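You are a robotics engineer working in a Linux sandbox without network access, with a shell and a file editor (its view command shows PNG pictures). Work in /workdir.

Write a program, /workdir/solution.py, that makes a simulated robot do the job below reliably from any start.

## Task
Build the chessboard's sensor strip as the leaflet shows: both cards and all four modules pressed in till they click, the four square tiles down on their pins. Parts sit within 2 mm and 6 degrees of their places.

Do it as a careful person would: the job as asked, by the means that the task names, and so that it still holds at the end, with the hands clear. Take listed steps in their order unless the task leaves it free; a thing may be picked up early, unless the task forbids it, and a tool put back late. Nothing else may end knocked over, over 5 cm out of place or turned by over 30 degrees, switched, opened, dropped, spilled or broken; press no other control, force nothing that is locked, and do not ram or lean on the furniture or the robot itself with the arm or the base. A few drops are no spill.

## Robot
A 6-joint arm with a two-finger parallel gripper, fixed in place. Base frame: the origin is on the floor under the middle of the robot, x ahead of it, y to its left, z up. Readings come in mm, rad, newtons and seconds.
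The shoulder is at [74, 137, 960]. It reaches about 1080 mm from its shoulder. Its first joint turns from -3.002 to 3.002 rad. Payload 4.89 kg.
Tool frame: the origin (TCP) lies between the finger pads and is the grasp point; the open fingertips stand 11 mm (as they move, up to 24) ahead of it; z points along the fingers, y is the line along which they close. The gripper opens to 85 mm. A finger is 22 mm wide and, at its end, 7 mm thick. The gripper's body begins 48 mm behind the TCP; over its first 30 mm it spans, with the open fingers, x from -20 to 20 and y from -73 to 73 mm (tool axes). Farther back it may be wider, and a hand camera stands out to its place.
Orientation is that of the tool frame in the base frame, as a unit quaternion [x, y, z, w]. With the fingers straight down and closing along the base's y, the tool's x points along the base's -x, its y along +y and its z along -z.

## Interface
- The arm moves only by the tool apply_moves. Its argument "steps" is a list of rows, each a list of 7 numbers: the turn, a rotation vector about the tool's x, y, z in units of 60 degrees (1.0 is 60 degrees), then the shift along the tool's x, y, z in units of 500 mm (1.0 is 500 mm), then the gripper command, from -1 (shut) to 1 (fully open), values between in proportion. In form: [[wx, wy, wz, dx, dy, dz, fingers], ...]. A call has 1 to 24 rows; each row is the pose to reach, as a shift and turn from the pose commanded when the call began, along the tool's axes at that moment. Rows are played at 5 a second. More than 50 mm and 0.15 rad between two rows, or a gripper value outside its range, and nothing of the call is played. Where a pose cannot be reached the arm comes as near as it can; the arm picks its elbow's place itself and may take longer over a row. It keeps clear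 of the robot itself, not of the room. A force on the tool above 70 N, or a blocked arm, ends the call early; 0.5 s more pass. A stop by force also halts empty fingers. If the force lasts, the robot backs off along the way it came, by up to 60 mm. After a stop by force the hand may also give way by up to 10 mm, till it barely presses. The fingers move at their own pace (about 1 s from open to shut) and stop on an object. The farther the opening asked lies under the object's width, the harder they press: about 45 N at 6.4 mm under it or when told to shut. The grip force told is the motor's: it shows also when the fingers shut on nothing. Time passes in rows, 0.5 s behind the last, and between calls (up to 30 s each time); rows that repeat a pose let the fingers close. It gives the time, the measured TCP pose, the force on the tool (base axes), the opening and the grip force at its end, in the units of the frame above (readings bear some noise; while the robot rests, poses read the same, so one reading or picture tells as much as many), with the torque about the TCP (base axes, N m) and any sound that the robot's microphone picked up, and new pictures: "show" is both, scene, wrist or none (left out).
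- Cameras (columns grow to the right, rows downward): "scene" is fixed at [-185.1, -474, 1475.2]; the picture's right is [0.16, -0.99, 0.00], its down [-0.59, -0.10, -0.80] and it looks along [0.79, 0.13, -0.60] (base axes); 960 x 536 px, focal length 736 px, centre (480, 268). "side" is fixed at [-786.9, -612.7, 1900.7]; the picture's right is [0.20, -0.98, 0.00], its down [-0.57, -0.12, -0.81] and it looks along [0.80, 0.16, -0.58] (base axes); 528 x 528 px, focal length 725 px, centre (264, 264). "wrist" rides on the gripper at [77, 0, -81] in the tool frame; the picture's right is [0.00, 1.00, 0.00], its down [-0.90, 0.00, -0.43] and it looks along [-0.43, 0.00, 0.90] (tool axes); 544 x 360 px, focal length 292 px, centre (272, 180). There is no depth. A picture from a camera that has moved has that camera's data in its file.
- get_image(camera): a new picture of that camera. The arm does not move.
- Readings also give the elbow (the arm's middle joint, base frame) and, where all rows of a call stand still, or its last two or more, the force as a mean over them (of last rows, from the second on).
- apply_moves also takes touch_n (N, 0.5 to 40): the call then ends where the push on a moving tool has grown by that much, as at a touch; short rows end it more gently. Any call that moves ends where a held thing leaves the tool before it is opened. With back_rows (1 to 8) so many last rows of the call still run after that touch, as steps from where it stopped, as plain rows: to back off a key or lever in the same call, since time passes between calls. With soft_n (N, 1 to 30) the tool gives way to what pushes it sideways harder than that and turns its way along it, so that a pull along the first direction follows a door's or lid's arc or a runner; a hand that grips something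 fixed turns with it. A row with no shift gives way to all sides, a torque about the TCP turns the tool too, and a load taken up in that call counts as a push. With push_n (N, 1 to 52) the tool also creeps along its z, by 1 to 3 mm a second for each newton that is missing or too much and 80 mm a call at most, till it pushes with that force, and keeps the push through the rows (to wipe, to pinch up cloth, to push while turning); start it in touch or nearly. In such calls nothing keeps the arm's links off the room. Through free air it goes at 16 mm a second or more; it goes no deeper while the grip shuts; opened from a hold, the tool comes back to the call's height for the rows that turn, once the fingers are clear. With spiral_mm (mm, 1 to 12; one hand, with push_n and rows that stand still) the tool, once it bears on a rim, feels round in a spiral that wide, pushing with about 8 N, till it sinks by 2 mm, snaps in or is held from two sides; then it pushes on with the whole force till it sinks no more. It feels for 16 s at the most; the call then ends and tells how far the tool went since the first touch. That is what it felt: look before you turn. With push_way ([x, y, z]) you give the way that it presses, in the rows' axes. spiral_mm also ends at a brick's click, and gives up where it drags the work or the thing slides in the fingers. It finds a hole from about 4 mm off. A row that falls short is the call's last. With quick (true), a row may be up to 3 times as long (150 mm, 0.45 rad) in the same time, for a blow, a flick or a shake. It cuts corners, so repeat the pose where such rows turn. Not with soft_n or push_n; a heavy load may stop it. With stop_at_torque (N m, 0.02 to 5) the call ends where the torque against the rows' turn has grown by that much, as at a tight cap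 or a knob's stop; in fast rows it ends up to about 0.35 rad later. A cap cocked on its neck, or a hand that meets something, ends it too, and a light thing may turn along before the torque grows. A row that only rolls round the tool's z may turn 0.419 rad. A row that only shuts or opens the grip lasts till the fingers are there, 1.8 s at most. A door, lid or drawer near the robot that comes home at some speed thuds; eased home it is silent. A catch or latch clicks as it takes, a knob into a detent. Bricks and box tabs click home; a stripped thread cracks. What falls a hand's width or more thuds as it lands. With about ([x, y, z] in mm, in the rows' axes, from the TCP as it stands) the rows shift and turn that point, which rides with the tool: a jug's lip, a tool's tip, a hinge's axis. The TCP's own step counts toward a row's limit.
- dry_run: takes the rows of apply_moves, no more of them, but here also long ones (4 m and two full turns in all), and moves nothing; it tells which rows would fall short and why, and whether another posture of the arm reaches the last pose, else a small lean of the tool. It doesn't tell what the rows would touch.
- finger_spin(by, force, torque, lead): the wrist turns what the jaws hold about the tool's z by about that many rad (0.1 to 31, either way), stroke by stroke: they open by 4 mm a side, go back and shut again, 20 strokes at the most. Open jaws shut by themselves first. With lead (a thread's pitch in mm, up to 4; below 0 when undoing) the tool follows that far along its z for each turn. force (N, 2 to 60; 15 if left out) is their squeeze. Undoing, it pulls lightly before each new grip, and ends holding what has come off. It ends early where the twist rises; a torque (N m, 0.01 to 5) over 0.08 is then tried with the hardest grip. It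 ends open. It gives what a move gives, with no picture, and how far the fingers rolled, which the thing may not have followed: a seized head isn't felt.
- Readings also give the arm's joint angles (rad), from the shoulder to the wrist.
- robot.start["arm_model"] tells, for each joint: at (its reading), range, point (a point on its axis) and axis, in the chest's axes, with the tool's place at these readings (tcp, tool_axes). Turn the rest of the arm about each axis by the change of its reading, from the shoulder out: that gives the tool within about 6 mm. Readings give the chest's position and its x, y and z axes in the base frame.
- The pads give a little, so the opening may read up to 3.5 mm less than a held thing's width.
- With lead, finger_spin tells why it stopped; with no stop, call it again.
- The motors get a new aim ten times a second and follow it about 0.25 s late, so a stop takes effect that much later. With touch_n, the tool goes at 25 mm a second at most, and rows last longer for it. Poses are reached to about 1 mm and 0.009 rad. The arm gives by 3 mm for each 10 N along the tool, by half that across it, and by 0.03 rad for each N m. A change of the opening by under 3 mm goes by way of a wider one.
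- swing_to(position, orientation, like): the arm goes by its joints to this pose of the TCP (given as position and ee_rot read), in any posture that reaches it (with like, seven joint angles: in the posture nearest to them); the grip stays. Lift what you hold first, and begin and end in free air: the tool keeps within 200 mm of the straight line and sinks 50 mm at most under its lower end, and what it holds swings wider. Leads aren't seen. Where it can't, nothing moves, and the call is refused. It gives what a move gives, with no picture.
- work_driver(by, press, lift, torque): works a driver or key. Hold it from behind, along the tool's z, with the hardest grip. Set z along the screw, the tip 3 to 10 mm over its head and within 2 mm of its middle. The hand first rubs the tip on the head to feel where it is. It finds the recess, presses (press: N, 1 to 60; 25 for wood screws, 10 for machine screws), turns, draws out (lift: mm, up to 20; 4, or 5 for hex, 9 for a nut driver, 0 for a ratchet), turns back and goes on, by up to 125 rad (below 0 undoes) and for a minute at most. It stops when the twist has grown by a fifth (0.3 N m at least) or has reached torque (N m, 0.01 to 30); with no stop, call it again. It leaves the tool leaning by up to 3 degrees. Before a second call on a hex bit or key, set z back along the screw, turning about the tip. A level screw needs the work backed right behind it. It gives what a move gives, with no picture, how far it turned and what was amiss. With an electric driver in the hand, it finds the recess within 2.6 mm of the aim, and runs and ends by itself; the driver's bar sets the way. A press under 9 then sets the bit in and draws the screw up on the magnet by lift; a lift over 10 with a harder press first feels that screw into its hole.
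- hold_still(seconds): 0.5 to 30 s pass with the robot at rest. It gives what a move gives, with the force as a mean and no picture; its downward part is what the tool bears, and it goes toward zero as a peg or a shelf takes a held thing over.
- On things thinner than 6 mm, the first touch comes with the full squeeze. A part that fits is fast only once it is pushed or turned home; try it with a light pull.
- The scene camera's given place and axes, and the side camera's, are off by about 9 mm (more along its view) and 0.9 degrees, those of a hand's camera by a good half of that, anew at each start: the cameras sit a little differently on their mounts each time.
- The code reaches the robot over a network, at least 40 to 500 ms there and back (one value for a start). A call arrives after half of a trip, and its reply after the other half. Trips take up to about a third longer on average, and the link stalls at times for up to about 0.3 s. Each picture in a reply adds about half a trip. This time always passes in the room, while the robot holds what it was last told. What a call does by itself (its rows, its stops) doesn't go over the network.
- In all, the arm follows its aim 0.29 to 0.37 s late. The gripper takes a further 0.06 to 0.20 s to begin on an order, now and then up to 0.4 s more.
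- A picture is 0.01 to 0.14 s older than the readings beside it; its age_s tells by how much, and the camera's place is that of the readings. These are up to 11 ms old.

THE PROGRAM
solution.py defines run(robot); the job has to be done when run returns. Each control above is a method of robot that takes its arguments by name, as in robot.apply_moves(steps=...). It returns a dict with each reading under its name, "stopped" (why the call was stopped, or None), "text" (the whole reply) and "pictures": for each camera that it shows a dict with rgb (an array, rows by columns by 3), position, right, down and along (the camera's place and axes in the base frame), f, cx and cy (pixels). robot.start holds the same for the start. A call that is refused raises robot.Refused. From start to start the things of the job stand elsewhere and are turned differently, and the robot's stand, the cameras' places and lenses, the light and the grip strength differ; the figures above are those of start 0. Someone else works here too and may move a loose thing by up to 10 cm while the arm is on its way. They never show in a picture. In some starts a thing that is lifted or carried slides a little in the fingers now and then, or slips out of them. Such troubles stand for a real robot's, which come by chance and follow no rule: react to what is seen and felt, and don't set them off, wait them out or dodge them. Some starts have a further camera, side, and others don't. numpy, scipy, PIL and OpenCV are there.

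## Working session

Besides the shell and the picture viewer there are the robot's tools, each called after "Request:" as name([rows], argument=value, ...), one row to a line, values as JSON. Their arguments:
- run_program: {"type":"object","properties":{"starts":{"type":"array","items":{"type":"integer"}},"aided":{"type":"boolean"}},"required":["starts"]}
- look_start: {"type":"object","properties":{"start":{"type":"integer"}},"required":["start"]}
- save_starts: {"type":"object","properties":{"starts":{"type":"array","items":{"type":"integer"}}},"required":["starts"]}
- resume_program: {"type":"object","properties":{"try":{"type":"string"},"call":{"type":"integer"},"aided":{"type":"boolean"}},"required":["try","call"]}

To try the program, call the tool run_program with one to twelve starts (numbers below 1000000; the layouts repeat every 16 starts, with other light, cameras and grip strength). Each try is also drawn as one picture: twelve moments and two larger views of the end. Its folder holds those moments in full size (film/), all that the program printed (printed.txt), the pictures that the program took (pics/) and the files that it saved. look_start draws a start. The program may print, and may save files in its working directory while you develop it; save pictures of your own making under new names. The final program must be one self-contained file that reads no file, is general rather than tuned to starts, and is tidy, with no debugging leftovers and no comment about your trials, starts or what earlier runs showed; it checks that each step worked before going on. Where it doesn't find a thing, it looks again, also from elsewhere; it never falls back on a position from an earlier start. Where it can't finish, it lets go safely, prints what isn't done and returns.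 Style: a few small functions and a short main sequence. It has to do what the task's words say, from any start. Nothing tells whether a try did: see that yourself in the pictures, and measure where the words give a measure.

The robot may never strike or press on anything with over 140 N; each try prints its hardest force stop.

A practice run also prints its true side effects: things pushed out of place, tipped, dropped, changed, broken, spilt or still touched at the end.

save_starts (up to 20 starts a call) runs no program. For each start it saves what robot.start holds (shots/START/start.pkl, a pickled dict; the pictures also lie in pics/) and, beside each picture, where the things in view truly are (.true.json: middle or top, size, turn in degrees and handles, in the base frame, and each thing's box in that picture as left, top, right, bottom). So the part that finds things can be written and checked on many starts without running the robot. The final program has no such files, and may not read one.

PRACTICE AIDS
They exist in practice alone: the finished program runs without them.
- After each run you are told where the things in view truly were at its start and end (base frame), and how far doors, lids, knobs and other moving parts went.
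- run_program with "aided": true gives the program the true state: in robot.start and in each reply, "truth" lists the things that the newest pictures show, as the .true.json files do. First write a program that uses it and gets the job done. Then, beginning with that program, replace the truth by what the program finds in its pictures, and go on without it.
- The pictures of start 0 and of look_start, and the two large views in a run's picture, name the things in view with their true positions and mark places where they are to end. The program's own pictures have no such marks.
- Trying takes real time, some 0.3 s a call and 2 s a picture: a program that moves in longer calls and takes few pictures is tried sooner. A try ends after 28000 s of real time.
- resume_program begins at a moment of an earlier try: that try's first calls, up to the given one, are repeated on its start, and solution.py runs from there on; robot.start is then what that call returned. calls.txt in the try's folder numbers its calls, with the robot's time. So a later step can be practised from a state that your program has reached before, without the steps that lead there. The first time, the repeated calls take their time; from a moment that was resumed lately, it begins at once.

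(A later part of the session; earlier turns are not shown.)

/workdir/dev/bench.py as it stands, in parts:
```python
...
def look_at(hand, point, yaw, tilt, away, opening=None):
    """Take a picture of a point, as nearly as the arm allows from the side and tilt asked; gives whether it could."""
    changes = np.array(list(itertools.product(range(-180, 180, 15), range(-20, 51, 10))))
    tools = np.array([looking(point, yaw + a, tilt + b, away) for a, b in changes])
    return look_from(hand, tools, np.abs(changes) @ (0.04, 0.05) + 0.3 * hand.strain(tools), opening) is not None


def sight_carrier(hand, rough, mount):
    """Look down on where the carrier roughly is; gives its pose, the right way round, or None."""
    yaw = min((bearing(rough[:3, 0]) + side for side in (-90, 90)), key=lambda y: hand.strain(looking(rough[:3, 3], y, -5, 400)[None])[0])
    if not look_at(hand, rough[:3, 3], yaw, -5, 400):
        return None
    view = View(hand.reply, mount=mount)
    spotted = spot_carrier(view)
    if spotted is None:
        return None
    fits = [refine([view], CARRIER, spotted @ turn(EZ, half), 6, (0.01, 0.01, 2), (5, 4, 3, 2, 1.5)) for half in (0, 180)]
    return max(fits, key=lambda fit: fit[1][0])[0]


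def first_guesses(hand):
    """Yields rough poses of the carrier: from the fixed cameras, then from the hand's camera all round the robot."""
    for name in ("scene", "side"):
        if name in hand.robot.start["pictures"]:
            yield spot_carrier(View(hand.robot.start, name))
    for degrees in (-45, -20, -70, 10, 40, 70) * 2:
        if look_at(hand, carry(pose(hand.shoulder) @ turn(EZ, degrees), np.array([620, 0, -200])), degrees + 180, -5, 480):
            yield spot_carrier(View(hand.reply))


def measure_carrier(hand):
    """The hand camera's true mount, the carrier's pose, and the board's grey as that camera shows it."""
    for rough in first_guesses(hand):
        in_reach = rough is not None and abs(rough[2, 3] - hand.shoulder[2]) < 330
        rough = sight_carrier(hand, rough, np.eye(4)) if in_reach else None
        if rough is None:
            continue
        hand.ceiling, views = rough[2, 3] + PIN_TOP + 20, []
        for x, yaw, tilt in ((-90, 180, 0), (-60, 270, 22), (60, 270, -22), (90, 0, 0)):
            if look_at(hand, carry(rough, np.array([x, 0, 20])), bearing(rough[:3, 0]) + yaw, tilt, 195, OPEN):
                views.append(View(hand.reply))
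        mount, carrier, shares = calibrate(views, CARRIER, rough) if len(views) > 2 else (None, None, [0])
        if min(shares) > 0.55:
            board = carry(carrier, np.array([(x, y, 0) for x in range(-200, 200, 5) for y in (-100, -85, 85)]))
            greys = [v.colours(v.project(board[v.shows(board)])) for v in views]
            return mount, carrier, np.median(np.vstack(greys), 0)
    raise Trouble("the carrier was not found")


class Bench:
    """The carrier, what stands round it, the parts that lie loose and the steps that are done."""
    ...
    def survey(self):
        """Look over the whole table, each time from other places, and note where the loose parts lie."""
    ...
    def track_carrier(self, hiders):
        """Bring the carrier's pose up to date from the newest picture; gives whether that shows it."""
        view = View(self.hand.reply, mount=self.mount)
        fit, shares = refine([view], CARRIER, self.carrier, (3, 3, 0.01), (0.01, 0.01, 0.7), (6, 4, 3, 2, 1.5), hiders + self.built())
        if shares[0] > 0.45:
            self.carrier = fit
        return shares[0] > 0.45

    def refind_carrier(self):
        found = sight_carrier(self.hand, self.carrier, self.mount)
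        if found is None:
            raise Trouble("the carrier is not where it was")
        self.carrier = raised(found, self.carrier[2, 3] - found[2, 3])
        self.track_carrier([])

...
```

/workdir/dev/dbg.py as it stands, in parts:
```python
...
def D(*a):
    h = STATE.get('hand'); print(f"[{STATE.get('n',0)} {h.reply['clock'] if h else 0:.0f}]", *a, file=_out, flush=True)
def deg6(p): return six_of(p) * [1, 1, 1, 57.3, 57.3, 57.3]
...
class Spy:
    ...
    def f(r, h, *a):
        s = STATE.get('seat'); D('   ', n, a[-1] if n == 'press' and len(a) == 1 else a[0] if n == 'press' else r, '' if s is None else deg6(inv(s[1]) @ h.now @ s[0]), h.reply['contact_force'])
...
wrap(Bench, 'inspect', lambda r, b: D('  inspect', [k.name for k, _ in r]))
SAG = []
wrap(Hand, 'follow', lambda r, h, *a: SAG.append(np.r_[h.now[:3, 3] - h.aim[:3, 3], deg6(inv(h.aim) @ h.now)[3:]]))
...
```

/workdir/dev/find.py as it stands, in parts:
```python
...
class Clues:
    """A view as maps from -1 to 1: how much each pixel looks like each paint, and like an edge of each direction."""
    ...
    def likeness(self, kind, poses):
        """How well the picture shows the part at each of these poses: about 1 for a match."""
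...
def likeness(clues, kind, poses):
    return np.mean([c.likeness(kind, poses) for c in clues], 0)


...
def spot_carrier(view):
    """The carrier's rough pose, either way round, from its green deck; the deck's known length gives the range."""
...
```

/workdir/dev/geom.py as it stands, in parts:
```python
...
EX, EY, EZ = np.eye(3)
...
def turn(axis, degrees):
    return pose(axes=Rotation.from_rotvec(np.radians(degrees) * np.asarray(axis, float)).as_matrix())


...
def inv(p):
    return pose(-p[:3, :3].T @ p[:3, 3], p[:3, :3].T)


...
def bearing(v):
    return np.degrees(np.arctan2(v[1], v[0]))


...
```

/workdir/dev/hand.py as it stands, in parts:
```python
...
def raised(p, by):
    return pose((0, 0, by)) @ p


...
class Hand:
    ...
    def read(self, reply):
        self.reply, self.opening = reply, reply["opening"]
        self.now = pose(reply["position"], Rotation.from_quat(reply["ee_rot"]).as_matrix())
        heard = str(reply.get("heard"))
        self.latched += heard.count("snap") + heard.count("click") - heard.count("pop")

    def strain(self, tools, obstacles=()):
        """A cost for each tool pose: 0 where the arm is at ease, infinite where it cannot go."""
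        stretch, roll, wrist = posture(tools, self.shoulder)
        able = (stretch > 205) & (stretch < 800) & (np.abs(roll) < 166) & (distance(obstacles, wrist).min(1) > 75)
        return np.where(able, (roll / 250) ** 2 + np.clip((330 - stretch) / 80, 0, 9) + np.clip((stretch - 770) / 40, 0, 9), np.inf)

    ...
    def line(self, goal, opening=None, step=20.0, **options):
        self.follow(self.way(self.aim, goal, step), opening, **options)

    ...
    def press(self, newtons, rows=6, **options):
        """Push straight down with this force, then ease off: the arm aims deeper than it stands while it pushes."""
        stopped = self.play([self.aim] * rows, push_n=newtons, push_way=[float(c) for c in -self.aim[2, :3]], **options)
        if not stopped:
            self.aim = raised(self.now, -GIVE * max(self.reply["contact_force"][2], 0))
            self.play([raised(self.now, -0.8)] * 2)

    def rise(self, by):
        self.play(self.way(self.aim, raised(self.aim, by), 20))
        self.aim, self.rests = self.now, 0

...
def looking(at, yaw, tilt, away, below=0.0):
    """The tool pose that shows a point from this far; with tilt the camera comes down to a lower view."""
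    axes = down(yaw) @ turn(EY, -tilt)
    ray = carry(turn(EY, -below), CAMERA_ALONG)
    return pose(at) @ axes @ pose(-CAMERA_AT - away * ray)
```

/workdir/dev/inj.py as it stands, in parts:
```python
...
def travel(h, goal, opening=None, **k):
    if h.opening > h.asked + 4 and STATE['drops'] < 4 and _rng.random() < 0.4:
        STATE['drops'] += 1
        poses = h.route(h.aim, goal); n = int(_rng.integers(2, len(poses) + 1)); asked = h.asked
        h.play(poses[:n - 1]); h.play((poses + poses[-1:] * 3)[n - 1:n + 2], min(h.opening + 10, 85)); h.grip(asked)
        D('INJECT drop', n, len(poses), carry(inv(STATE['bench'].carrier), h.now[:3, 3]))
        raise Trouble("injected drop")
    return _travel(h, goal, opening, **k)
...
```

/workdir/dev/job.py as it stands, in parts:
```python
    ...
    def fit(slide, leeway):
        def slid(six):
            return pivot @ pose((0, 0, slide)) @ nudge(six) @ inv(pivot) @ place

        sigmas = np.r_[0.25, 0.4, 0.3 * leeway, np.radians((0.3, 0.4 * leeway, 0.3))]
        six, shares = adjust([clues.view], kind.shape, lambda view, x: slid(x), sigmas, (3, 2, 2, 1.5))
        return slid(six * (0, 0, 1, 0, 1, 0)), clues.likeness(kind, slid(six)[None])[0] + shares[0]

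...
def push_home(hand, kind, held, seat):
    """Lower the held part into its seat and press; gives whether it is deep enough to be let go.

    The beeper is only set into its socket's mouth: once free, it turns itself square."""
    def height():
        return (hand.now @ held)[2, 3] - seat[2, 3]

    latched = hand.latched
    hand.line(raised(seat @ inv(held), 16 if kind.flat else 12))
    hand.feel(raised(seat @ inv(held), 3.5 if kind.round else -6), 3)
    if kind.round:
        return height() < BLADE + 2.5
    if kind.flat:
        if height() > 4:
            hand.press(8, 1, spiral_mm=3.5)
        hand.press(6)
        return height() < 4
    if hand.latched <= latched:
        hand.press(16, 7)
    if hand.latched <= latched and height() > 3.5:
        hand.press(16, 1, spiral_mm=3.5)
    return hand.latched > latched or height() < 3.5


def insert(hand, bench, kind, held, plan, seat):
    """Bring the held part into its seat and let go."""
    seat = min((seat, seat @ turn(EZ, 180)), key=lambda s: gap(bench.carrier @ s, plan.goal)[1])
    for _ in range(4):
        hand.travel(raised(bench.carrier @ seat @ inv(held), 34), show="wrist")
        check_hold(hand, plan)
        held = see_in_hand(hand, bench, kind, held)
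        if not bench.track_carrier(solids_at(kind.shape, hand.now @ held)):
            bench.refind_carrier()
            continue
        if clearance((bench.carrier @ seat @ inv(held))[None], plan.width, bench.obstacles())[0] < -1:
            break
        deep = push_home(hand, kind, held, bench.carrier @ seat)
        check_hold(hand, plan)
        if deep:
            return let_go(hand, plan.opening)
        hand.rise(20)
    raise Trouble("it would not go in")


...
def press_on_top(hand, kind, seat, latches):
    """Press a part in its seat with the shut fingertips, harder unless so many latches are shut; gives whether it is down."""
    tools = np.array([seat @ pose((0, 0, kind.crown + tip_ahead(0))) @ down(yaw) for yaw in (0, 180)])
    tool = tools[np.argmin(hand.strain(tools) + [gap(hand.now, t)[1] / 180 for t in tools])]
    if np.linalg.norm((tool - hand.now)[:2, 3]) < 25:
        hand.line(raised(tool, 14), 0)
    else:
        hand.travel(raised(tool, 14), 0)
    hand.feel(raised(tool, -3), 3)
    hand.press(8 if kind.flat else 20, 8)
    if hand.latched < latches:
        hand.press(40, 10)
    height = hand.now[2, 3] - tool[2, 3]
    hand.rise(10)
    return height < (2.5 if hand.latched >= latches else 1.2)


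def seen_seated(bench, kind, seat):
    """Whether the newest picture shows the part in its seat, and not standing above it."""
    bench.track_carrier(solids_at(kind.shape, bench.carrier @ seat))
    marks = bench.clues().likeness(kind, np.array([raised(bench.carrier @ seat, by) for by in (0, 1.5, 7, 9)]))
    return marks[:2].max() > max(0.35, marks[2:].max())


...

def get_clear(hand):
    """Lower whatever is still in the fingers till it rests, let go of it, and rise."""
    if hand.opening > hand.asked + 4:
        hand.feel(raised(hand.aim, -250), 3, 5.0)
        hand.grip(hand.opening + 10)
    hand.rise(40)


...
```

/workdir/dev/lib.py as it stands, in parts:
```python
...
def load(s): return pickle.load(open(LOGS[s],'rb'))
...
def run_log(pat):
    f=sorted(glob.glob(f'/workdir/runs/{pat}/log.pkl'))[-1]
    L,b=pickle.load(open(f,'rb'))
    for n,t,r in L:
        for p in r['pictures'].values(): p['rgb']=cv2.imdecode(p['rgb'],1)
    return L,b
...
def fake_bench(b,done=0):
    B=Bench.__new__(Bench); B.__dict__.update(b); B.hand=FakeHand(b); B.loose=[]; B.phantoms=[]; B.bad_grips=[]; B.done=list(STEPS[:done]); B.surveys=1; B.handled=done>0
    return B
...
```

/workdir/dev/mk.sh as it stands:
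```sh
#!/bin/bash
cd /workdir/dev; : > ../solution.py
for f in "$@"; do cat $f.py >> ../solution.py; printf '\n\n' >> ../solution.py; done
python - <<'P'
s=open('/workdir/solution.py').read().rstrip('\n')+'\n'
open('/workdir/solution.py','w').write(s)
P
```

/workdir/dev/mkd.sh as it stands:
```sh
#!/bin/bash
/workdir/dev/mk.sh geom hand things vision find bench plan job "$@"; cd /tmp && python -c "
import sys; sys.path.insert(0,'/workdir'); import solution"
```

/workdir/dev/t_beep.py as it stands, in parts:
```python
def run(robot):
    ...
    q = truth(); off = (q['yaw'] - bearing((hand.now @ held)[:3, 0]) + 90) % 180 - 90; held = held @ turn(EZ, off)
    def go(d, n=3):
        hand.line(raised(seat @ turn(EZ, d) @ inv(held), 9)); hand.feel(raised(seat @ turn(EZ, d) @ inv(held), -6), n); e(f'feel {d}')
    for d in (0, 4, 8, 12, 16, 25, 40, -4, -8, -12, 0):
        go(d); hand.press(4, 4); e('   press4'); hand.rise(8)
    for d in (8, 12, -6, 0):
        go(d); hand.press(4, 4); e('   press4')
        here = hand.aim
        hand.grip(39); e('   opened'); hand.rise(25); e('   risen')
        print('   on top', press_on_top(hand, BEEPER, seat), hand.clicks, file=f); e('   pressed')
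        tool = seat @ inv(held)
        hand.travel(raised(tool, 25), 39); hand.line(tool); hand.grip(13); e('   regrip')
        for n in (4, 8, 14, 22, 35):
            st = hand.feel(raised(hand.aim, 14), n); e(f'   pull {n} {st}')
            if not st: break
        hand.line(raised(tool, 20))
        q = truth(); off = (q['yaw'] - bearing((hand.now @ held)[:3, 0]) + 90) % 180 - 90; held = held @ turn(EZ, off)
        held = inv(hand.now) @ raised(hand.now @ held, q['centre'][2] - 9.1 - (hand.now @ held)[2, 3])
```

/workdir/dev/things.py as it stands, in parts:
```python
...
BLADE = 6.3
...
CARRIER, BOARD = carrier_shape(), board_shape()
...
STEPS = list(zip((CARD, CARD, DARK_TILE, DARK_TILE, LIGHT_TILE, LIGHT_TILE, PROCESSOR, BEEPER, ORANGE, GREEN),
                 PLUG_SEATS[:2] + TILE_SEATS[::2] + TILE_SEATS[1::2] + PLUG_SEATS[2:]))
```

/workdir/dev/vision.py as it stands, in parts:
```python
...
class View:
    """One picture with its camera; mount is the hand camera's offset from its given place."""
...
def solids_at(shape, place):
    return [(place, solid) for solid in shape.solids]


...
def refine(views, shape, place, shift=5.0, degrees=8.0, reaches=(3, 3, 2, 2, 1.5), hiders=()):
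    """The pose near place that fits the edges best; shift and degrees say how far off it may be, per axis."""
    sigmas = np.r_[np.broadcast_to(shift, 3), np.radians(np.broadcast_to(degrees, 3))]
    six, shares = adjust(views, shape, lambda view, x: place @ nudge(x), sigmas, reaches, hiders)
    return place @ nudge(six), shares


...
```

```bash
cd /workdir; cut -c1-190 runs/021_start13/dbg.txt | grep -v " dry " | sed 's/survey.* sen/survey .. sen/' | head -90; echo; cut -c1-170 runs/021_start2/dbg.txt | grep -v " dry " | head -75
```

```text
[10 17] cal [ 0.3 -3.9  0.2  0.2  0.9 -0.2] [ 616.6 -368.   754.2] [90. 87. 90. 88.]
[26 40] survey .. sen:1.3
[31 86] == examine sensor card 1.76 [ 241. -188.   -4.] tilt 32 ERR [ 0.4 -0.5 -0.1 -0.2 -2.5] 34
[32 86]   plan 1.2 final w 80 85 lean 8 24 tip [0.  2.4 5.9]
[34 98]     feel False  [0.1, 0.9, -0.8]
[35 99]   took 80.2 [-0.2  0.   0.   0.  -0.2 -0. ]
[36 103]   in hand [0. 0. 0.] 0.0 ERR [ 0.1  0.1 -1.   0.  -0.9] 1
[36 103]   carrier True [-0.21, 0.07, -0.03]
[38 107]     feel True [-0.7  0.2  4.6 -0.1 -0.  -0. ] [0.7, 0.3, -1.5]
[39 107]   heard snap
[40 111]     press 16 [-0.2  0.3 -0.4 -0.  -0.5 -0.1] [1.3, 3.1, 4.3]
[42 114]   carrier True [0.15, 0.03, 0.01]
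[42 114]   seated True [144. 137.  51.  33.] ERR [ 0.3 -0.4  0.2  0.1 -1. ] 1
[43 114]   STOP stopped in row 9: the held thing left the tool; the commanded pose is now the measured one
[43 117] TROUBLE stopped in row 9: the held thing left the tool
[60 140] survey .. sen:1.6
[64 176] == examine sensor card 1.89 [-146.   30.   29.] tilt 0 ERR [ 0.4 -0.2  0.9  0.5 -1. ] 1
[65 176]   plan 6.3 rest w 20 35 lean 0 0 tip [-16.    0.    6.6]
[68 196]     feel True  [-0.3, 0.0, 0.3]
[70 199] TROUBLE a finger met something
[87 222] survey .. sen:1.9
[91 248] == examine sensor card 1.94 [-146.   30.   29.] tilt 0 ERR [ 0.3 -0.3  0.9  0.4 -1. ] 1
[92 248]   plan 6.2 rest w 20 27 lean 0 0 tip [16.  -0.   6.6]
[94 265]     feel True  [0.1, 0.0, 0.8]
[96 268] TROUBLE a finger met something
[113 291] survey .. sen:1.
[117 327] == examine sensor card 1.9 [-146.   30.   29.] tilt 0 ERR [ 0.4 -0.3  0.7  0.3 -1. ] 1
[118 327]   plan 7.1 rest w 20 35 lean 0 0 tip [-16.    0.    6.6]
[120 342]     feel True  [1.1, 0.7, 0.2]
[122 345] TROUBLE a finger met something
[139 368] survey .. sen:1.9
[143 377] == examine sensor card 1.81 [-146.   31.   29.] tilt 0 ERR [ 0.6 -0.5  0.6  0.4 -1. ] 1
[144 377]   plan 9.0 rest w 20 35 lean 0 0 tip [16.  -0.   7.9]
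[146 396]     feel True  [0.9, -0.4, 0.8]
[148 399] TROUBLE a finger met something
[165 422] survey .. sen:1.
[169 458] == examine sensor card 1.91 [-146.   31.   29.] tilt 0 ERR [ 0.7 -0.5  0.5  0.3 -1. ] 1
[170 458]   plan 9.2 rest w 20 35 lean 0 0 tip [16.  -0.   7.9]
[172 476]     feel True  [0.7, -1.6, 1.6]
[174 479] TROUBLE a finger met something
[191 502] survey .. sen:1.
[195 536] == examine sensor card 1.86 [-146.   30.   29.] tilt 0 ERR [ 0.3 -0.3  0.7  0.5  0. ] 0
[196 536]   plan 7.7 rest w 20 27 lean 0 0 tip [-16.    0.    6.6]
[198 555]     feel True  [-0.1, 0.3, 1.2]
[200 559] TROUBLE a finger met something
[217 581] survey .. sen:1.
[221 618] == examine sensor card 1.9 [-146.   30.   29.] tilt 0 ERR [ 0.5 -0.7  0.9  0.3  0. ] 0
[222 618]   plan 6.1 rest w 20 27 lean 0 0 tip [-16.    0.    6.6]
[224 633]     feel True  [0.4, -0.6, 0.0]
[226 636] TROUBLE a finger met something
[243 659] survey .. sen:1.
[247 691] == examine sensor card 1.85 [-146.   30.   29.] tilt 0 ERR [ 0.5 -0.6  0.5  0.4  0. ] 0
[247 691]   plan NONE 8.7
[247 691] TROUBLE the fingers find no room round it
[264 726] survey .. sen:1.
[268 760] == examine sensor card 1.87 [-146.   30.   29.] tilt 0 ERR [ 0.4 -0.6  0.5  0.5  0. ] 0
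[268 760]   plan NONE 10.0
[268 760] TROUBLE the fingers find no room round it
[285 797] survey .. sen:1.
[289 830] == examine sensor card 1.89 [-146.   31.   29.] tilt 0 ERR [ 0.6 -0.6  0.9  0.2  0. ] 0
[289 830]   plan NONE 10.8
[289 830] TROUBLE the fingers find no room round it
[306 869] survey .. sen:1.
[310 905] == examine sensor card 1.88 [-146.   30.   29.] tilt 0 ERR [ 0.5 -0.4  0.7  0.4  0. ] 0
[311 905]   plan 8.9 rest w 20 35 lean 0 0 tip [16.  -0.   7.9]
[313 924]     feel True  [1.2, 0.2, 0.6]
[315 927] TROUBLE a finger met something
[317 930] sag [ 0.8  0.  -1.3  0.1  0.1 -0. ] [10.9 10.6 10.3  0.7  0.9  1.1] cpu 504

[10 17] cal [ 0.5  4.8  4.2 -0.2  0.1 -0.1] [ 546.3 -296.4  754.1] [91. 82. 93. 91.]
[26 43] survey 17.0 2 lig:2.0(-361,31,6) lig:2.2(-183,-138,6) dar:2.2(-57,-49,6) dar:2.0(-235,66,5) pro:1.6(222,-63,12) gre:1.8(43,-194,-5) ora:1.5(352,-75,8) sen:2.0(247
[32 76] == examine sensor card 1.5 [ 248. -175.   -3.] tilt 31 ERR [ 0.7  0.2  0.1  0.6 -3.2] 34
[32 76]   plan NONE 1.7
[38 102] == examine sensor card 1.63 [ 329. -179.   -1.] tilt 21 ERR [ 0.5  0.5  0.3  0.8 -3.2] 24
[51 102]   plan 2.9 rest w 80 85 lean 13 32 tip [-0.  -0.8 12.7]
[53 116]     feel False  [0.1, -0.4, -0.4]
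[54 118]   took 79.9 [ 0.5  0.   0.6 -0.   0.1  0. ]
[55 122]   in hand [0. 0. 0.] 0.0 ERR [-0.1  0.3  0.3  0.  -2.8] 3
[57 126]     feel True  [1.2, -0.3, 0.0]
[65 150] == examine sensor card 1.71 [ 247. -175.   -4.] tilt 31 ERR [ 1.   1.2 -0.6  0.5 -3.1] 34
[66 150]   plan 0.7 final w 80 85 lean 1 32 tip [-0.  -3.2  6.3]
[68 160]     feel False  [-0.4, -0.3, -0.9]
[69 161]   took 79.6 [-0.   0.  -0.2  0.  -0.   0. ]
[70 165]   in hand [0. 0. 0.] 0.0 ERR [ 0.2  0.4 -0.4 -0.  -0.9] 1
[70 165]   carrier True [-0.21, 0.14, -0.02]
[72 170]     feel True [-0.  -0.3  5.1 -0.1 -0.  -0.1] [-0.6, 0.7, 0.5]
[73 170]   heard snap
[74 173]     press 16 [ 0.8 -0.3  0.2 -0.1 -0.4 -0.1] [-3.0, 0.7, 1.4]
[76 176]   carrier True [0.09, 0.17, 0.02]
[76 176]   seated True [93. 96. 73. 58.] ERR [0.2 0.2 0.  0.1 0. ] 0
[77 176]   STOP stopped in row 10: the held thing left the tool; the commanded pose is now the measured on
[77 179] TROUBLE stopped in row 10: the held thing left the tool
[94 202] survey 6.0 2 lig:2.0(-361,31,6) lig:2.2(-183,-138,6) dar:2.2(-57,-49,6) pro:1.6(222,-63,12) gre:1.8(43,-194,-5) ora:1.5(352,-75,8) bee:1.7(77,-93,12) sen:0.0(-13
[98 216] == examine sensor card 2.13 [-141.  -59.   11.] tilt 0 ERR [ 0.9  0.9 -0.3  0.1  0. ] 0
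[99 216]   plan 10.9 final w 80 85 lean 32 32 tip [-0.  -0.8 12.7]
[101 235]     feel False  [-0.8, 0.2, -0.9]
[102 236]   took 80.1 [ 0.2  0.  -1.   0.  -0.  -0. ]
[103 239]   in hand [0. 0. 0.] 0.0 ERR [-0.4  0.   0.1  0.2 -0.9] 1
[103 239]   carrier False [0.0, 0.0, 0.0]
[105 242]   carrier True [0.03, -0.25, 0.03]
[106 245]   in hand [0. 0. 0.] 0.0 ERR [-0.3 -0.4  0.5  0.6 -0.9] 1
[106 245]   carrier True [0.16, 0.01, -0.14]
[108 248]     feel True [ 1.2 -1.5 18.9 -0.1  0.  -0.2] [0.0, 0.5, 0.6]
[110 252]     press 16 [ 0.7 -1.4 18.9 -0.1  0.  -0.2] [1.1, 0.6, 2.8]
[111 252]   spiral ['the tool went since the first touch: [-1.7, 0.2, 0.0]']
[112 270]     press 16 [ 0.5  0.7 18.5 -0.3  0.1  1.1] [0.0, -1.1, 2.2]
[114 273]   in hand [0. 0. 0.] 0.0 ERR [-0.2  0.1  0.2 -0.2 -1.5] 2
[114 273]   carrier True [-0.05, 0.18, 0.02]
[116 276]     feel True [ 0.5 -0.2 18.6  0.1 -0.  -0.3] [-0.2, 0.9, 1.3]
[118 280]     press 16 [ 1.2  0.1 18.8  0.1 -0.  -0.3] [-0.1, -0.3, 0.5]
[119 280]   spiral ['the tool went since the first touch: [-3.6, 0.3, 0.0]']
[120 298]     press 16 [-0.5  2.8 18.7 -0.3  0.1  1. ] [-0.2, -1.7, 2.8]
[122 301]   in hand [0. 0. 0.] 0.0 ERR [-0.2 -0.5 -0.2  0.4 -1.8] 2
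[122 301]   carrier True [-0.07, -0.12, -0.01]
[124 304]     feel True [ 1.1 -1.  18.5  0.1 -0.2 -0. ] [-0.3, 0.9, 0.6]
[126 308]     press 16 [ 0.9 -0.4 18.5 -0.  -0.2  0.1] [1.0, -0.3, 2.4]
[127 308]   spiral ['the tool went since the first touch: [-8.2, 1.8, -0.1]']
[128 321]     press 16 [-1.6  6.9 18.4 -0.1  0.   0.8] [-0.5, -4.3, 2.7]
[129 322] TROUBLE it would not go in
[130 324]   in hand [0. 0. 0.] 0.0 ERR [ 0.2 -0.2 -0.3  0.2 -1.8] 2
[132 329]     feel True  [0.6, 0.7, 0.6]
[151 354] survey 2.2 2 lig:2.0(-361,31,6) lig:2.2(-183,-138,6) dar:2.2(-57,-49,6) pro:1.6(222,-63,12) gre:1.8(43,-194,-5) ora:1.5(352,-75,8) bee:1.7(77,-93,12) dar:1.7(-2
[155 363] == examine sensor card 1.61 [-148.   28.   30.] tilt 8 ERR [ 0.5 -0.1  0.7  0.1  1.6] 6
[156 363]   plan 2.6 final w 20 35 lean 8 0 tip [ 0.  -0.   4.1]
[158 376]     feel False  [-0.2, 0.1, 1.8]
[159 377]   took 20.4 [ 0.3  0.   0.6 -0.   0.   0. ]
[160 377]   heard pop
[160 380]   in hand [0. 0. 0.] 0.0 ERR [ 0.6  0.1  0.5  0.3 -2. ] 2
[160 380]   carrier True [0.0, -0.93, 0.24]
[162 384]     feel True [ 0.3  0.7  6.1  0.  -0.  -0.2] [1.4, 0.3, -1.0]
[163 384]   heard snap
[164 387]     press 16 [ 0.   0.6  1.4  0.  -0.  -0.1] [-1.6, 3.1, 1.5]
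[166 391]   carrier True [0.04, 0.14, -0.01]
[166 391]   seated True [117. 115.  59.  52.] ERR [ 0.5  0.8  0.   0.5 -2. ] 2
[168 396]     feel True [-0.1  0.7  0.9  0.  -0.   0.2] [-0.5, -0.1, 0.5]
[170 400]     press 20 [-0.   0.8  0.9  0.1 -0.1  0.2] [-1.0, -1.4, 5.1]
[171 401]   on top True sensor card 1
[177 419] == examine sensor card 1.99 [  -2. -120.   11.] tilt 0 ERR [ 0.5  0.5 -0.3  0.   0. ] 0
[178 419]   plan 2.8 final w 20 35 lean 8 8 tip [ 1.  -0.   4.2]
[180 430]     feel False  [0.3, -0.5, -0.2]
[181 432]   took 20.0 [ 0.6  0.   0.2  0.  -0.1 -0. ]
[182 435]   in hand [0. 0. 0.] 0.0 ERR [ 0.1 -0.3 -0.3  0.4  0.3] 0
[182 435]   carrier True [0.41, -0.13, 0.01]
[184 439]     feel True [-0.4  0.   5.1 -0.3  0.2 -0.1] [0.3, 0.2, -0.6]
```

```bash
cd /workdir; for s in 0 7 3; do grep -v " dry " runs/021_start$s/dbg.txt | grep -B7 -A9 TROUBLE | cut -c1-230; echo; done; grep -h "on top\|inspect\|blade" runs/021_start{0,3,4,7}/dbg.txt | cut -c1-60 | paste - - - | column -t -s$'\t'; grep -h -B3 "on top" runs/021_start{0,3,4,7}/dbg.txt | grep "press " | awk '{print $4,$5,$6,$7,$8}' | paste - - - - 
```

```text
[67 186]     press 20 [ 0.1  0.6  0.4  0.1 -0.3 -0.3] [-1.4, -0.4, 7.5]
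[68 188]   on top True sensor card 2
[72 200] == examine dark square tile 2.35 [-64. -74.   5.] tilt 0 ERR [ 0.7 -0.2  0.2  0.2  0. ] 0
[73 200]   plan 1.6 final w 53 68 lean 0 0 tip [-0.   0.   2.8]
[75 212]     feel False  [-0.5, -0.1, -1.1]
[76 214]   took 52.6 [ 0.5  0.  -0.8  0.   0.  -0. ]
[77 214]   STOP stopped in row 8: the held thing left the tool; the commanded pose is now the measured one
[77 217] TROUBLE stopped in row 8: the held thing left the tool
[94 245] survey 3.1 2 lig:2.2(-394,-58,0) lig:2.3(-159,-116,5) dar:1.8(-101,157,4) pro:1.6(1,-152,12) gre:1.6(67,-84,15) ora:1.7(226,33,13) bee:1.7(273,69,12) dar:2.1(-63,-73,5)
[98 258] == examine dark square tile 2.34 [-64. -74.   5.] tilt 0 ERR [ 0.8 -0.3  0.5  0.4  0. ] 0
[99 258]   plan 1.4 final w 53 68 lean 0 0 tip [ 0.  -0.   1.5]
[101 268]     feel False  [0.4, -0.7, -0.1]
[102 270]   took 52.6 [ 0.2  0.  -0.4 -0.   0.   0. ]
[103 272]   in hand [0. 0. 0.] 0.0 ERR [ 0.4  0.5  0.3 -0.1  0.1] 0
[103 272]   carrier True [0.0, 0.18, -0.02]
[105 277]     feel True [-0.2  0.6  8.2 -0.  -0.   0. ] [0.2, 1.2, 0.3]
[106 277]   STOP stopped in row 1: it sank and bears again, or is held from two sides; the commanded pose i

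[153 446]   in hand [0. 0. 0.] 0.0 ERR [ 0.3  0.4 -0.6 -0.8  0.3] 0
[153 446]   carrier True [0.23, -0.49, 0.01]
[155 451]     feel True [ 0.4 -0.4  7.   0.2  0.   0. ] [0.0, 0.1, -0.2]
[156 451]   STOP stopped in row 1: it sank and bears again, or is held from two sides; the commanded pose i
[156 451]   spiral ['the tool went since the first touch: [0.5, -2.2, -4.8]']
[156 454]     press 8 [-0.2 -1.9  1.4  0.6 -0.4  0.3] [1.3, -3.2, 5.5]
[158 458]     press 6 [ 0.2 -2.3  1.7  0.4 -0.1  0.2] [0.2, -4.7, 0.6]
[158 458] TROUBLE it slipped out of the fingers
[159 458]   STOP stopped in row 2: the held thing left the tool; the commanded pose is now the measured one
[175 486] survey 25.7 2 pro:1.9(260,128,11) gre:1.6(119,-179,0) ora:1.7(247,-46,13) bee:1.8(219,70,12) lig:1.4(13,44,44)
[179 520] == examine light square tile 1.65 [14. 44. 44.] tilt 0 ERR [-0.1 -1.2  0.6 -0.2  0. ] 0
[181 530]     feel True [-0.2  0.8 -0.5  0.1 -0.   0. ] [-0.5, -0.2, 0.5]
[183 534]     press 8 [ 0.2  2.  -0.4  0.1 -0.   0. ] [-1.7, 1.3, 2.6]
[184 535]   on top True light square tile 2
[188 548] == examine processor module 1.79 [260. 129.  11.] tilt 0 ERR [ 0.4 -1.   0.6  0.1  0. ] 0
[189 548]   plan 2.3 final w 20 35 lean 0 0 tip [ 0. -0.  4.]
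[191 558]     feel False  [0.4, 0.1, -0.8]

[91 255]   carrier True [-0.25, -0.03, 0.02]
[93 261]     feel True [ 0.5  0.3  0.6  0.1  0.2 -0.1] [-0.2, 0.4, -0.1]
[95 264]     press 6 [ 0.5  0.3  0.6  0.1  0.1 -0.1] [-0.3, -0.6, 3.0]
[97 268]   carrier True [-0.26, 0.08, 0.02]
[97 268]   seated True [84. 55. 19.  9.] ERR [1.  1.4 0.5 0.1 0. ] 0
[101 280] == examine light square tile 2.39 [ -57. -104.    5.] tilt 0 ERR [0.1 0.8 0.4 0.1 0. ] 0
[102 280]   plan 5.1 final w 53 68 lean 0 0 tip [ 0.  -0.   1.5]
[103 291] TROUBLE it has been moved
[120 317] survey 3.5 2 lig:2.1(36,171,0) pro:2.0(153,-168,5) gre:1.5(82,-190,0) ora:1.8(406,1,-5) bee:1.8(315,-58,12) lig:2.3(-132,-90,6)
[124 329] == examine light square tile 2.31 [-132.  -91.    5.] tilt 0 ERR [0.3 0.4 0.2 0.5 0. ] 0
[125 329]   plan 4.6 final w 53 68 lean 0 0 tip [ 0.  -0.   1.5]
[127 341]     feel False  [0.3, -0.3, -0.2]
[128 343]   took 52.3 [ 0.2  0.  -0.6  0.   0.   0. ]
[129 348]   in hand [0. 0. 0.] 0.0 ERR [-0.7 -0.4  0.9 -0.2  0.3] 0
[129 348]   carrier True [0.0, 0.17, -0.03]
[131 353]     feel True [ 0.9  0.3  7.7 -0.1 -0.2  0.2] [0.0, -1.8, 0.3]
[132 353]   spiral ['the tool went since the first touch: [-4.1, 4.4, 0.1]']

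20 [-0.8 0. 0.4 0.3	20 [ 0.1 0.6 0.4	20 [ 0.4 0.9 -0.1	20 [ -0.7 -0.8 -0.4
20 [ 0.3 0.3 -0.3	20 [ -0.1 0.5 -0.3	20 [-0.3 0.2 0.6 0.1	20 [ 0.5 0.8 0.4
20 [ -0.3 0.3 -0.1	20 [ -0.3 0.2 -0.5	20 [ -0.3 0.4 -0.2	20 [ -0.2 0.3 -0.1
20 [ 0.5 0.6 0.4	20 [ 0.8 0.4 0.4	20 [ -0.1 0.2 -0.6	20 [ -0.1 0. -0.5
20 [ -0.3 0.3 -0.4	20 [ 0.4 0.2 -0.1	20 [-1.4 0.1 0.5 0.1	20 [-0.5 -0.3 0.7 -0.2
8 [ 0.2 2. -0.4	20 [ 0.2 0.2 -0.	20 [ -0.2 0.4 -0.2	20 [ -0.1 1.5 0.1
20 [ -2. 0.4 -0.1			bash: column: command not found
```

```bash
cd /workdir/dev; python - <<'E'
s=open('job.py').read()
s=s.replace('''    if np.linalg.norm((tool - hand.now)[:2, 3]) < 25:
        hand.line(raised(tool, 14), 0)
    else:
        hand.travel(raised(tool, 14), 0)
''','''    hand.rise(25)
    hand.travel(raised(tool, 12), 0)
''')
s=s.replace('''    if kind.round:
        return height() < BLADE + 2.5
''','''    if kind.round or height() > 14:
        return height() < BLADE + 2.5
''')
s=s.replace('''    if hand.opening > hand.asked + 4:
        hand.feel''','''    if hand.opening > hand.asked + 4 and hand.reply["finger_force"] > 10:
        hand.feel''')
s=s.replace('''                get_clear(hand)
                bench.survey()''','''                get_clear(hand)
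                bench.refind_carrier()
                bench.survey()''')
open('job.py','w').write(s)
s=open('bench.py').read()
s=s.replace('''    if spotted is None:
        return None
    fits = [refine([view], CARRIER, spotted @ turn(EZ, half), 6, (0.01, 0.01, 2), (5, 4, 3, 2, 1.5)) for half in (0, 180)]
    return max(fits, key=lambda fit: fit[1][0])[0]
''','''    guesses = [rough] + [spotted @ turn(EZ, half) for half in (0, 180) if spotted is not None]
    fits = [refine([view], CARRIER, guess, 6, (0.01, 0.01, 2), (5, 4, 3, 2, 1.5)) for guess in guesses]
    place, shares = max(fits, key=lambda fit: fit[1][0])
    return place if shares[0] > 0.3 else None
''')
open('bench.py','w').write(s)
E
cat > t12.py <<'E'
from lib import *
for pat in ['021_start0','021_start2','021_start3','021_start4','021_start7','021_start13','017_start5','017_start6','017_start11','017_start12','017_start14','017_start15']:
    L,b=run_log(pat); B=fake_bench(b); out=[]
    for n,t,r in L:
        v=View(r,mount=B.mount)
        if v.camera[2,3]>1120 and r['opening']>60:
            sp=spot_carrier(v)
            fits=[refine([v],CARRIER,g,6,(.01,.01,2),(5,4,3,2,1.5)) for g in [B.carrier]+[sp@turn(EZ,h) for h in (0,180) if sp is not None]]
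            out.append((n,[int(100*f[1][0]) for f in fits]))
    c=[(n,r) for n,t,r in L][-2:]; B.done=list(STEPS); marks=0
    for n,r in c:
        cl=Clues(View(r,mount=B.mount),B.white,B.carrier)
        marks=np.maximum(marks,[cl.likeness(k,(B.carrier@s)[None])[0] for k,s in STEPS[2:]])
    print(pat,out,(100*marks).round())
E
python t12.py; grep -A14 "^\[131 353" ../runs/021_start3/dbg.txt | cut -c1-150; python - <<'E'
import pickle
L,b=pickle.load(open('/workdir/runs/021_start3/log.pkl','rb'))
print(sorted(set((round(r['opening']),round(r['finger_force'])) for n,t,r in L)))
E
```

```text
021_start0 [] [127. 111. 116. 134.  92. 110. 112. 101.]
021_start2 [(2, [11, 50, 85]), (105, [30, 48, 75])] [118. 125. 125. 132.  85. 102. 102.  85.]
021_start3 [] [129. 124. 130. 132.  81. 109. 108.  95.]
021_start4 [(2, [97, 56, 97])] [139. 132. 137. 145.  99. 110. 107.  91.]
021_start7 [(2, [97, 55, 97])] [132. 122. 134. 139.  93. 110. 108. 102.]
021_start13 [(2, [96, 56, 96])] [0. 0. 0. 0. 0. 0. 0. 0.]
017_start5 [(2, [96, 55, 96])] [134. 124. 129. 135.  96. 114. 102.  91.]
017_start6 [(2, [96, 54, 96])] [129. 112. 137. 137.  95. 113. 107.  91.]
017_start11 [(2, [96, 54, 96])] [123. 118. 129. 135.  96. 109. 107.  94.]
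017_start12 [] [102. 131. 120. 139.  92. 108. 113. 101.]
017_start14 [(2, [91, 54, 91])] [117. 131. 120. 138.  90. 106. 104.  91.]
017_start15 [(2, [95, 56, 95])] [128. 111. 122. 143.  97. 108. 108.  99.]
[131 353]     feel True [ 0.9  0.3  7.7 -0.1 -0.2  0.2] [0.0, -1.8, 0.3]
[132 353]   spiral ['the tool went since the first touch: [-4.1, 4.4, 0.1]']
[133 373]     press 8 [ 0.9 -6.8  0.8  0.4  0.7  0.1] [10.3, -2.2, 3.7]
[135 377]     press 6 [ 1.1 -6.8  0.8  0.4  0.7  0.2] [10.6, -1.3, 2.8]
[137 381]   carrier False [0.0, 0.0, 0.0]
[137 381]   seated False [28. 27. 11. 19.] ERR [ 5.3 -4.6  0.5  0.   0. ] 0
[141 391] == examine light square tile 1.18 [-96.  38.  45.] tilt 0 ERR [0.1 0.4 1.  0.4 0. ] 0
[142 391]   plan 5.6 final w 53 68 lean 24 24 tip [ 8.6 -0.   6.4]
[144 409]     feel False  [0.8, -0.3, -0.7]
[145 410]   took 52.4 [ 0.1  0.  -0.1  0.  -0.1 -0. ]
[146 412]   in hand [0. 0. 0.] 0.0 ERR [-0.1  0.5  0.9 -0.1 -0.8] 1
[146 412]   carrier False [0.0, 0.0, 0.0]
[148 418]   carrier True [-0.07, -0.05, -0.01]
[149 422]   in hand [0. 0. 0.] 0.0 ERR [ 0.1  0.7  1.  -0.8  0.1] 0
[149 422]   carrier True [-0.21, 0.07, 0.05]
[(12, 0), (16, 39), (16, 40), (20, 36), (20, 38), (24, 38), (24, 39), (30, 0), (31, 0), (35, 0), (36, 0), (38, 0), (39, 0), (52, 35), (52, 36), (52, 38), (52, 39), (53, 38), (68, 0), (69, 0), (80, 38), (85, 0)]
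```

```bash
cd /workdir/dev; python - <<'E'
s=open('job.py').read()
a=s.index("    if kind.flat:\n        if height() > 4:"); b=s.index("def insert")
s=s[:a]+'''    newtons, deep = (8, 4) if kind.flat else (16, 3.5)
    if hand.latched <= latched:
        hand.press(newtons, 8)
    if hand.latched <= latched and height() > deep:
        hand.press(newtons, 1, spiral_mm=3.5)
    return hand.latched > latched or height() < deep


'''+s[b:]
s=s.replace('''    bench.track_carrier(solids_at(kind.shape, bench.carrier @ seat))
    marks''','''    if not bench.track_carrier(solids_at(kind.shape, bench.carrier @ seat)):
        bench.refind_carrier()
        return False
    marks''')
open('job.py','w').write(s)
s=open('bench.py').read()
a=s.index("def sight_carrier"); b=s.index("def first_guesses")
s=s[:a]+'''def sight_carrier(hand, rough, mount, halves):
    """Look down on where the carrier roughly is, perhaps turned by one of halves (degrees); gives its pose or None."""
    sides = bearing(rough[:3, 0]) + np.array([-90, 90])
    yaw = sides[hand.strain(np.array([looking(rough[:3, 3], side, -5, 400) for side in sides])).argmin()]
    if not look_at(hand, rough[:3, 3], yaw, -5, 400):
        return None
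    view, guesses = View(hand.reply, mount=mount), [rough]
    spotted = spot_carrier(view)
    if spotted is not None:
        guesses += [spotted @ turn(EZ, half + 180 * (spotted[:3, 0] @ rough[:3, 0] < 0)) for half in halves]
    fits = [refine([view], CARRIER, guess, 6, (0.01, 0.01, 2), (5, 4, 3, 2, 1.5)) for guess in guesses]
    place, shares = max(fits, key=lambda fit: fit[1][0])
    return place if shares[0] > 0.4 else None


'''+s[b:]
s=s.replace("sight_carrier(hand, rough, np.eye(4))","sight_carrier(hand, rough, np.eye(4), (0, 180))").replace("sight_carrier(self.hand, self.carrier, self.mount)","sight_carrier(self.hand, self.carrier, self.mount, (0,))")
s=s.replace('''    def refind_carrier(self):
''','''    def refind_carrier(self):
        """The carrier lies loose on the board, so it may have been pushed."""
''')
open('bench.py','w').write(s)
s=open('dbg.py').read()
s=s.replace("SAG = []","""_rc = Bench.refind_carrier
def rc(b):
    old = b.carrier; _rc(b); D('  refound', deg6(inv(old) @ b.carrier)[[0, 1, 5]].round(2).tolist(), refine([View(b.hand.reply, mount=b.mount)], CARRIER, b.carrier)[1] * 100)
Bench.refind_carrier = rc
SAG = []""")
open('dbg.py','w').write(s)
E
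./mkd.sh dbg inj
```

```text
(no output)
```

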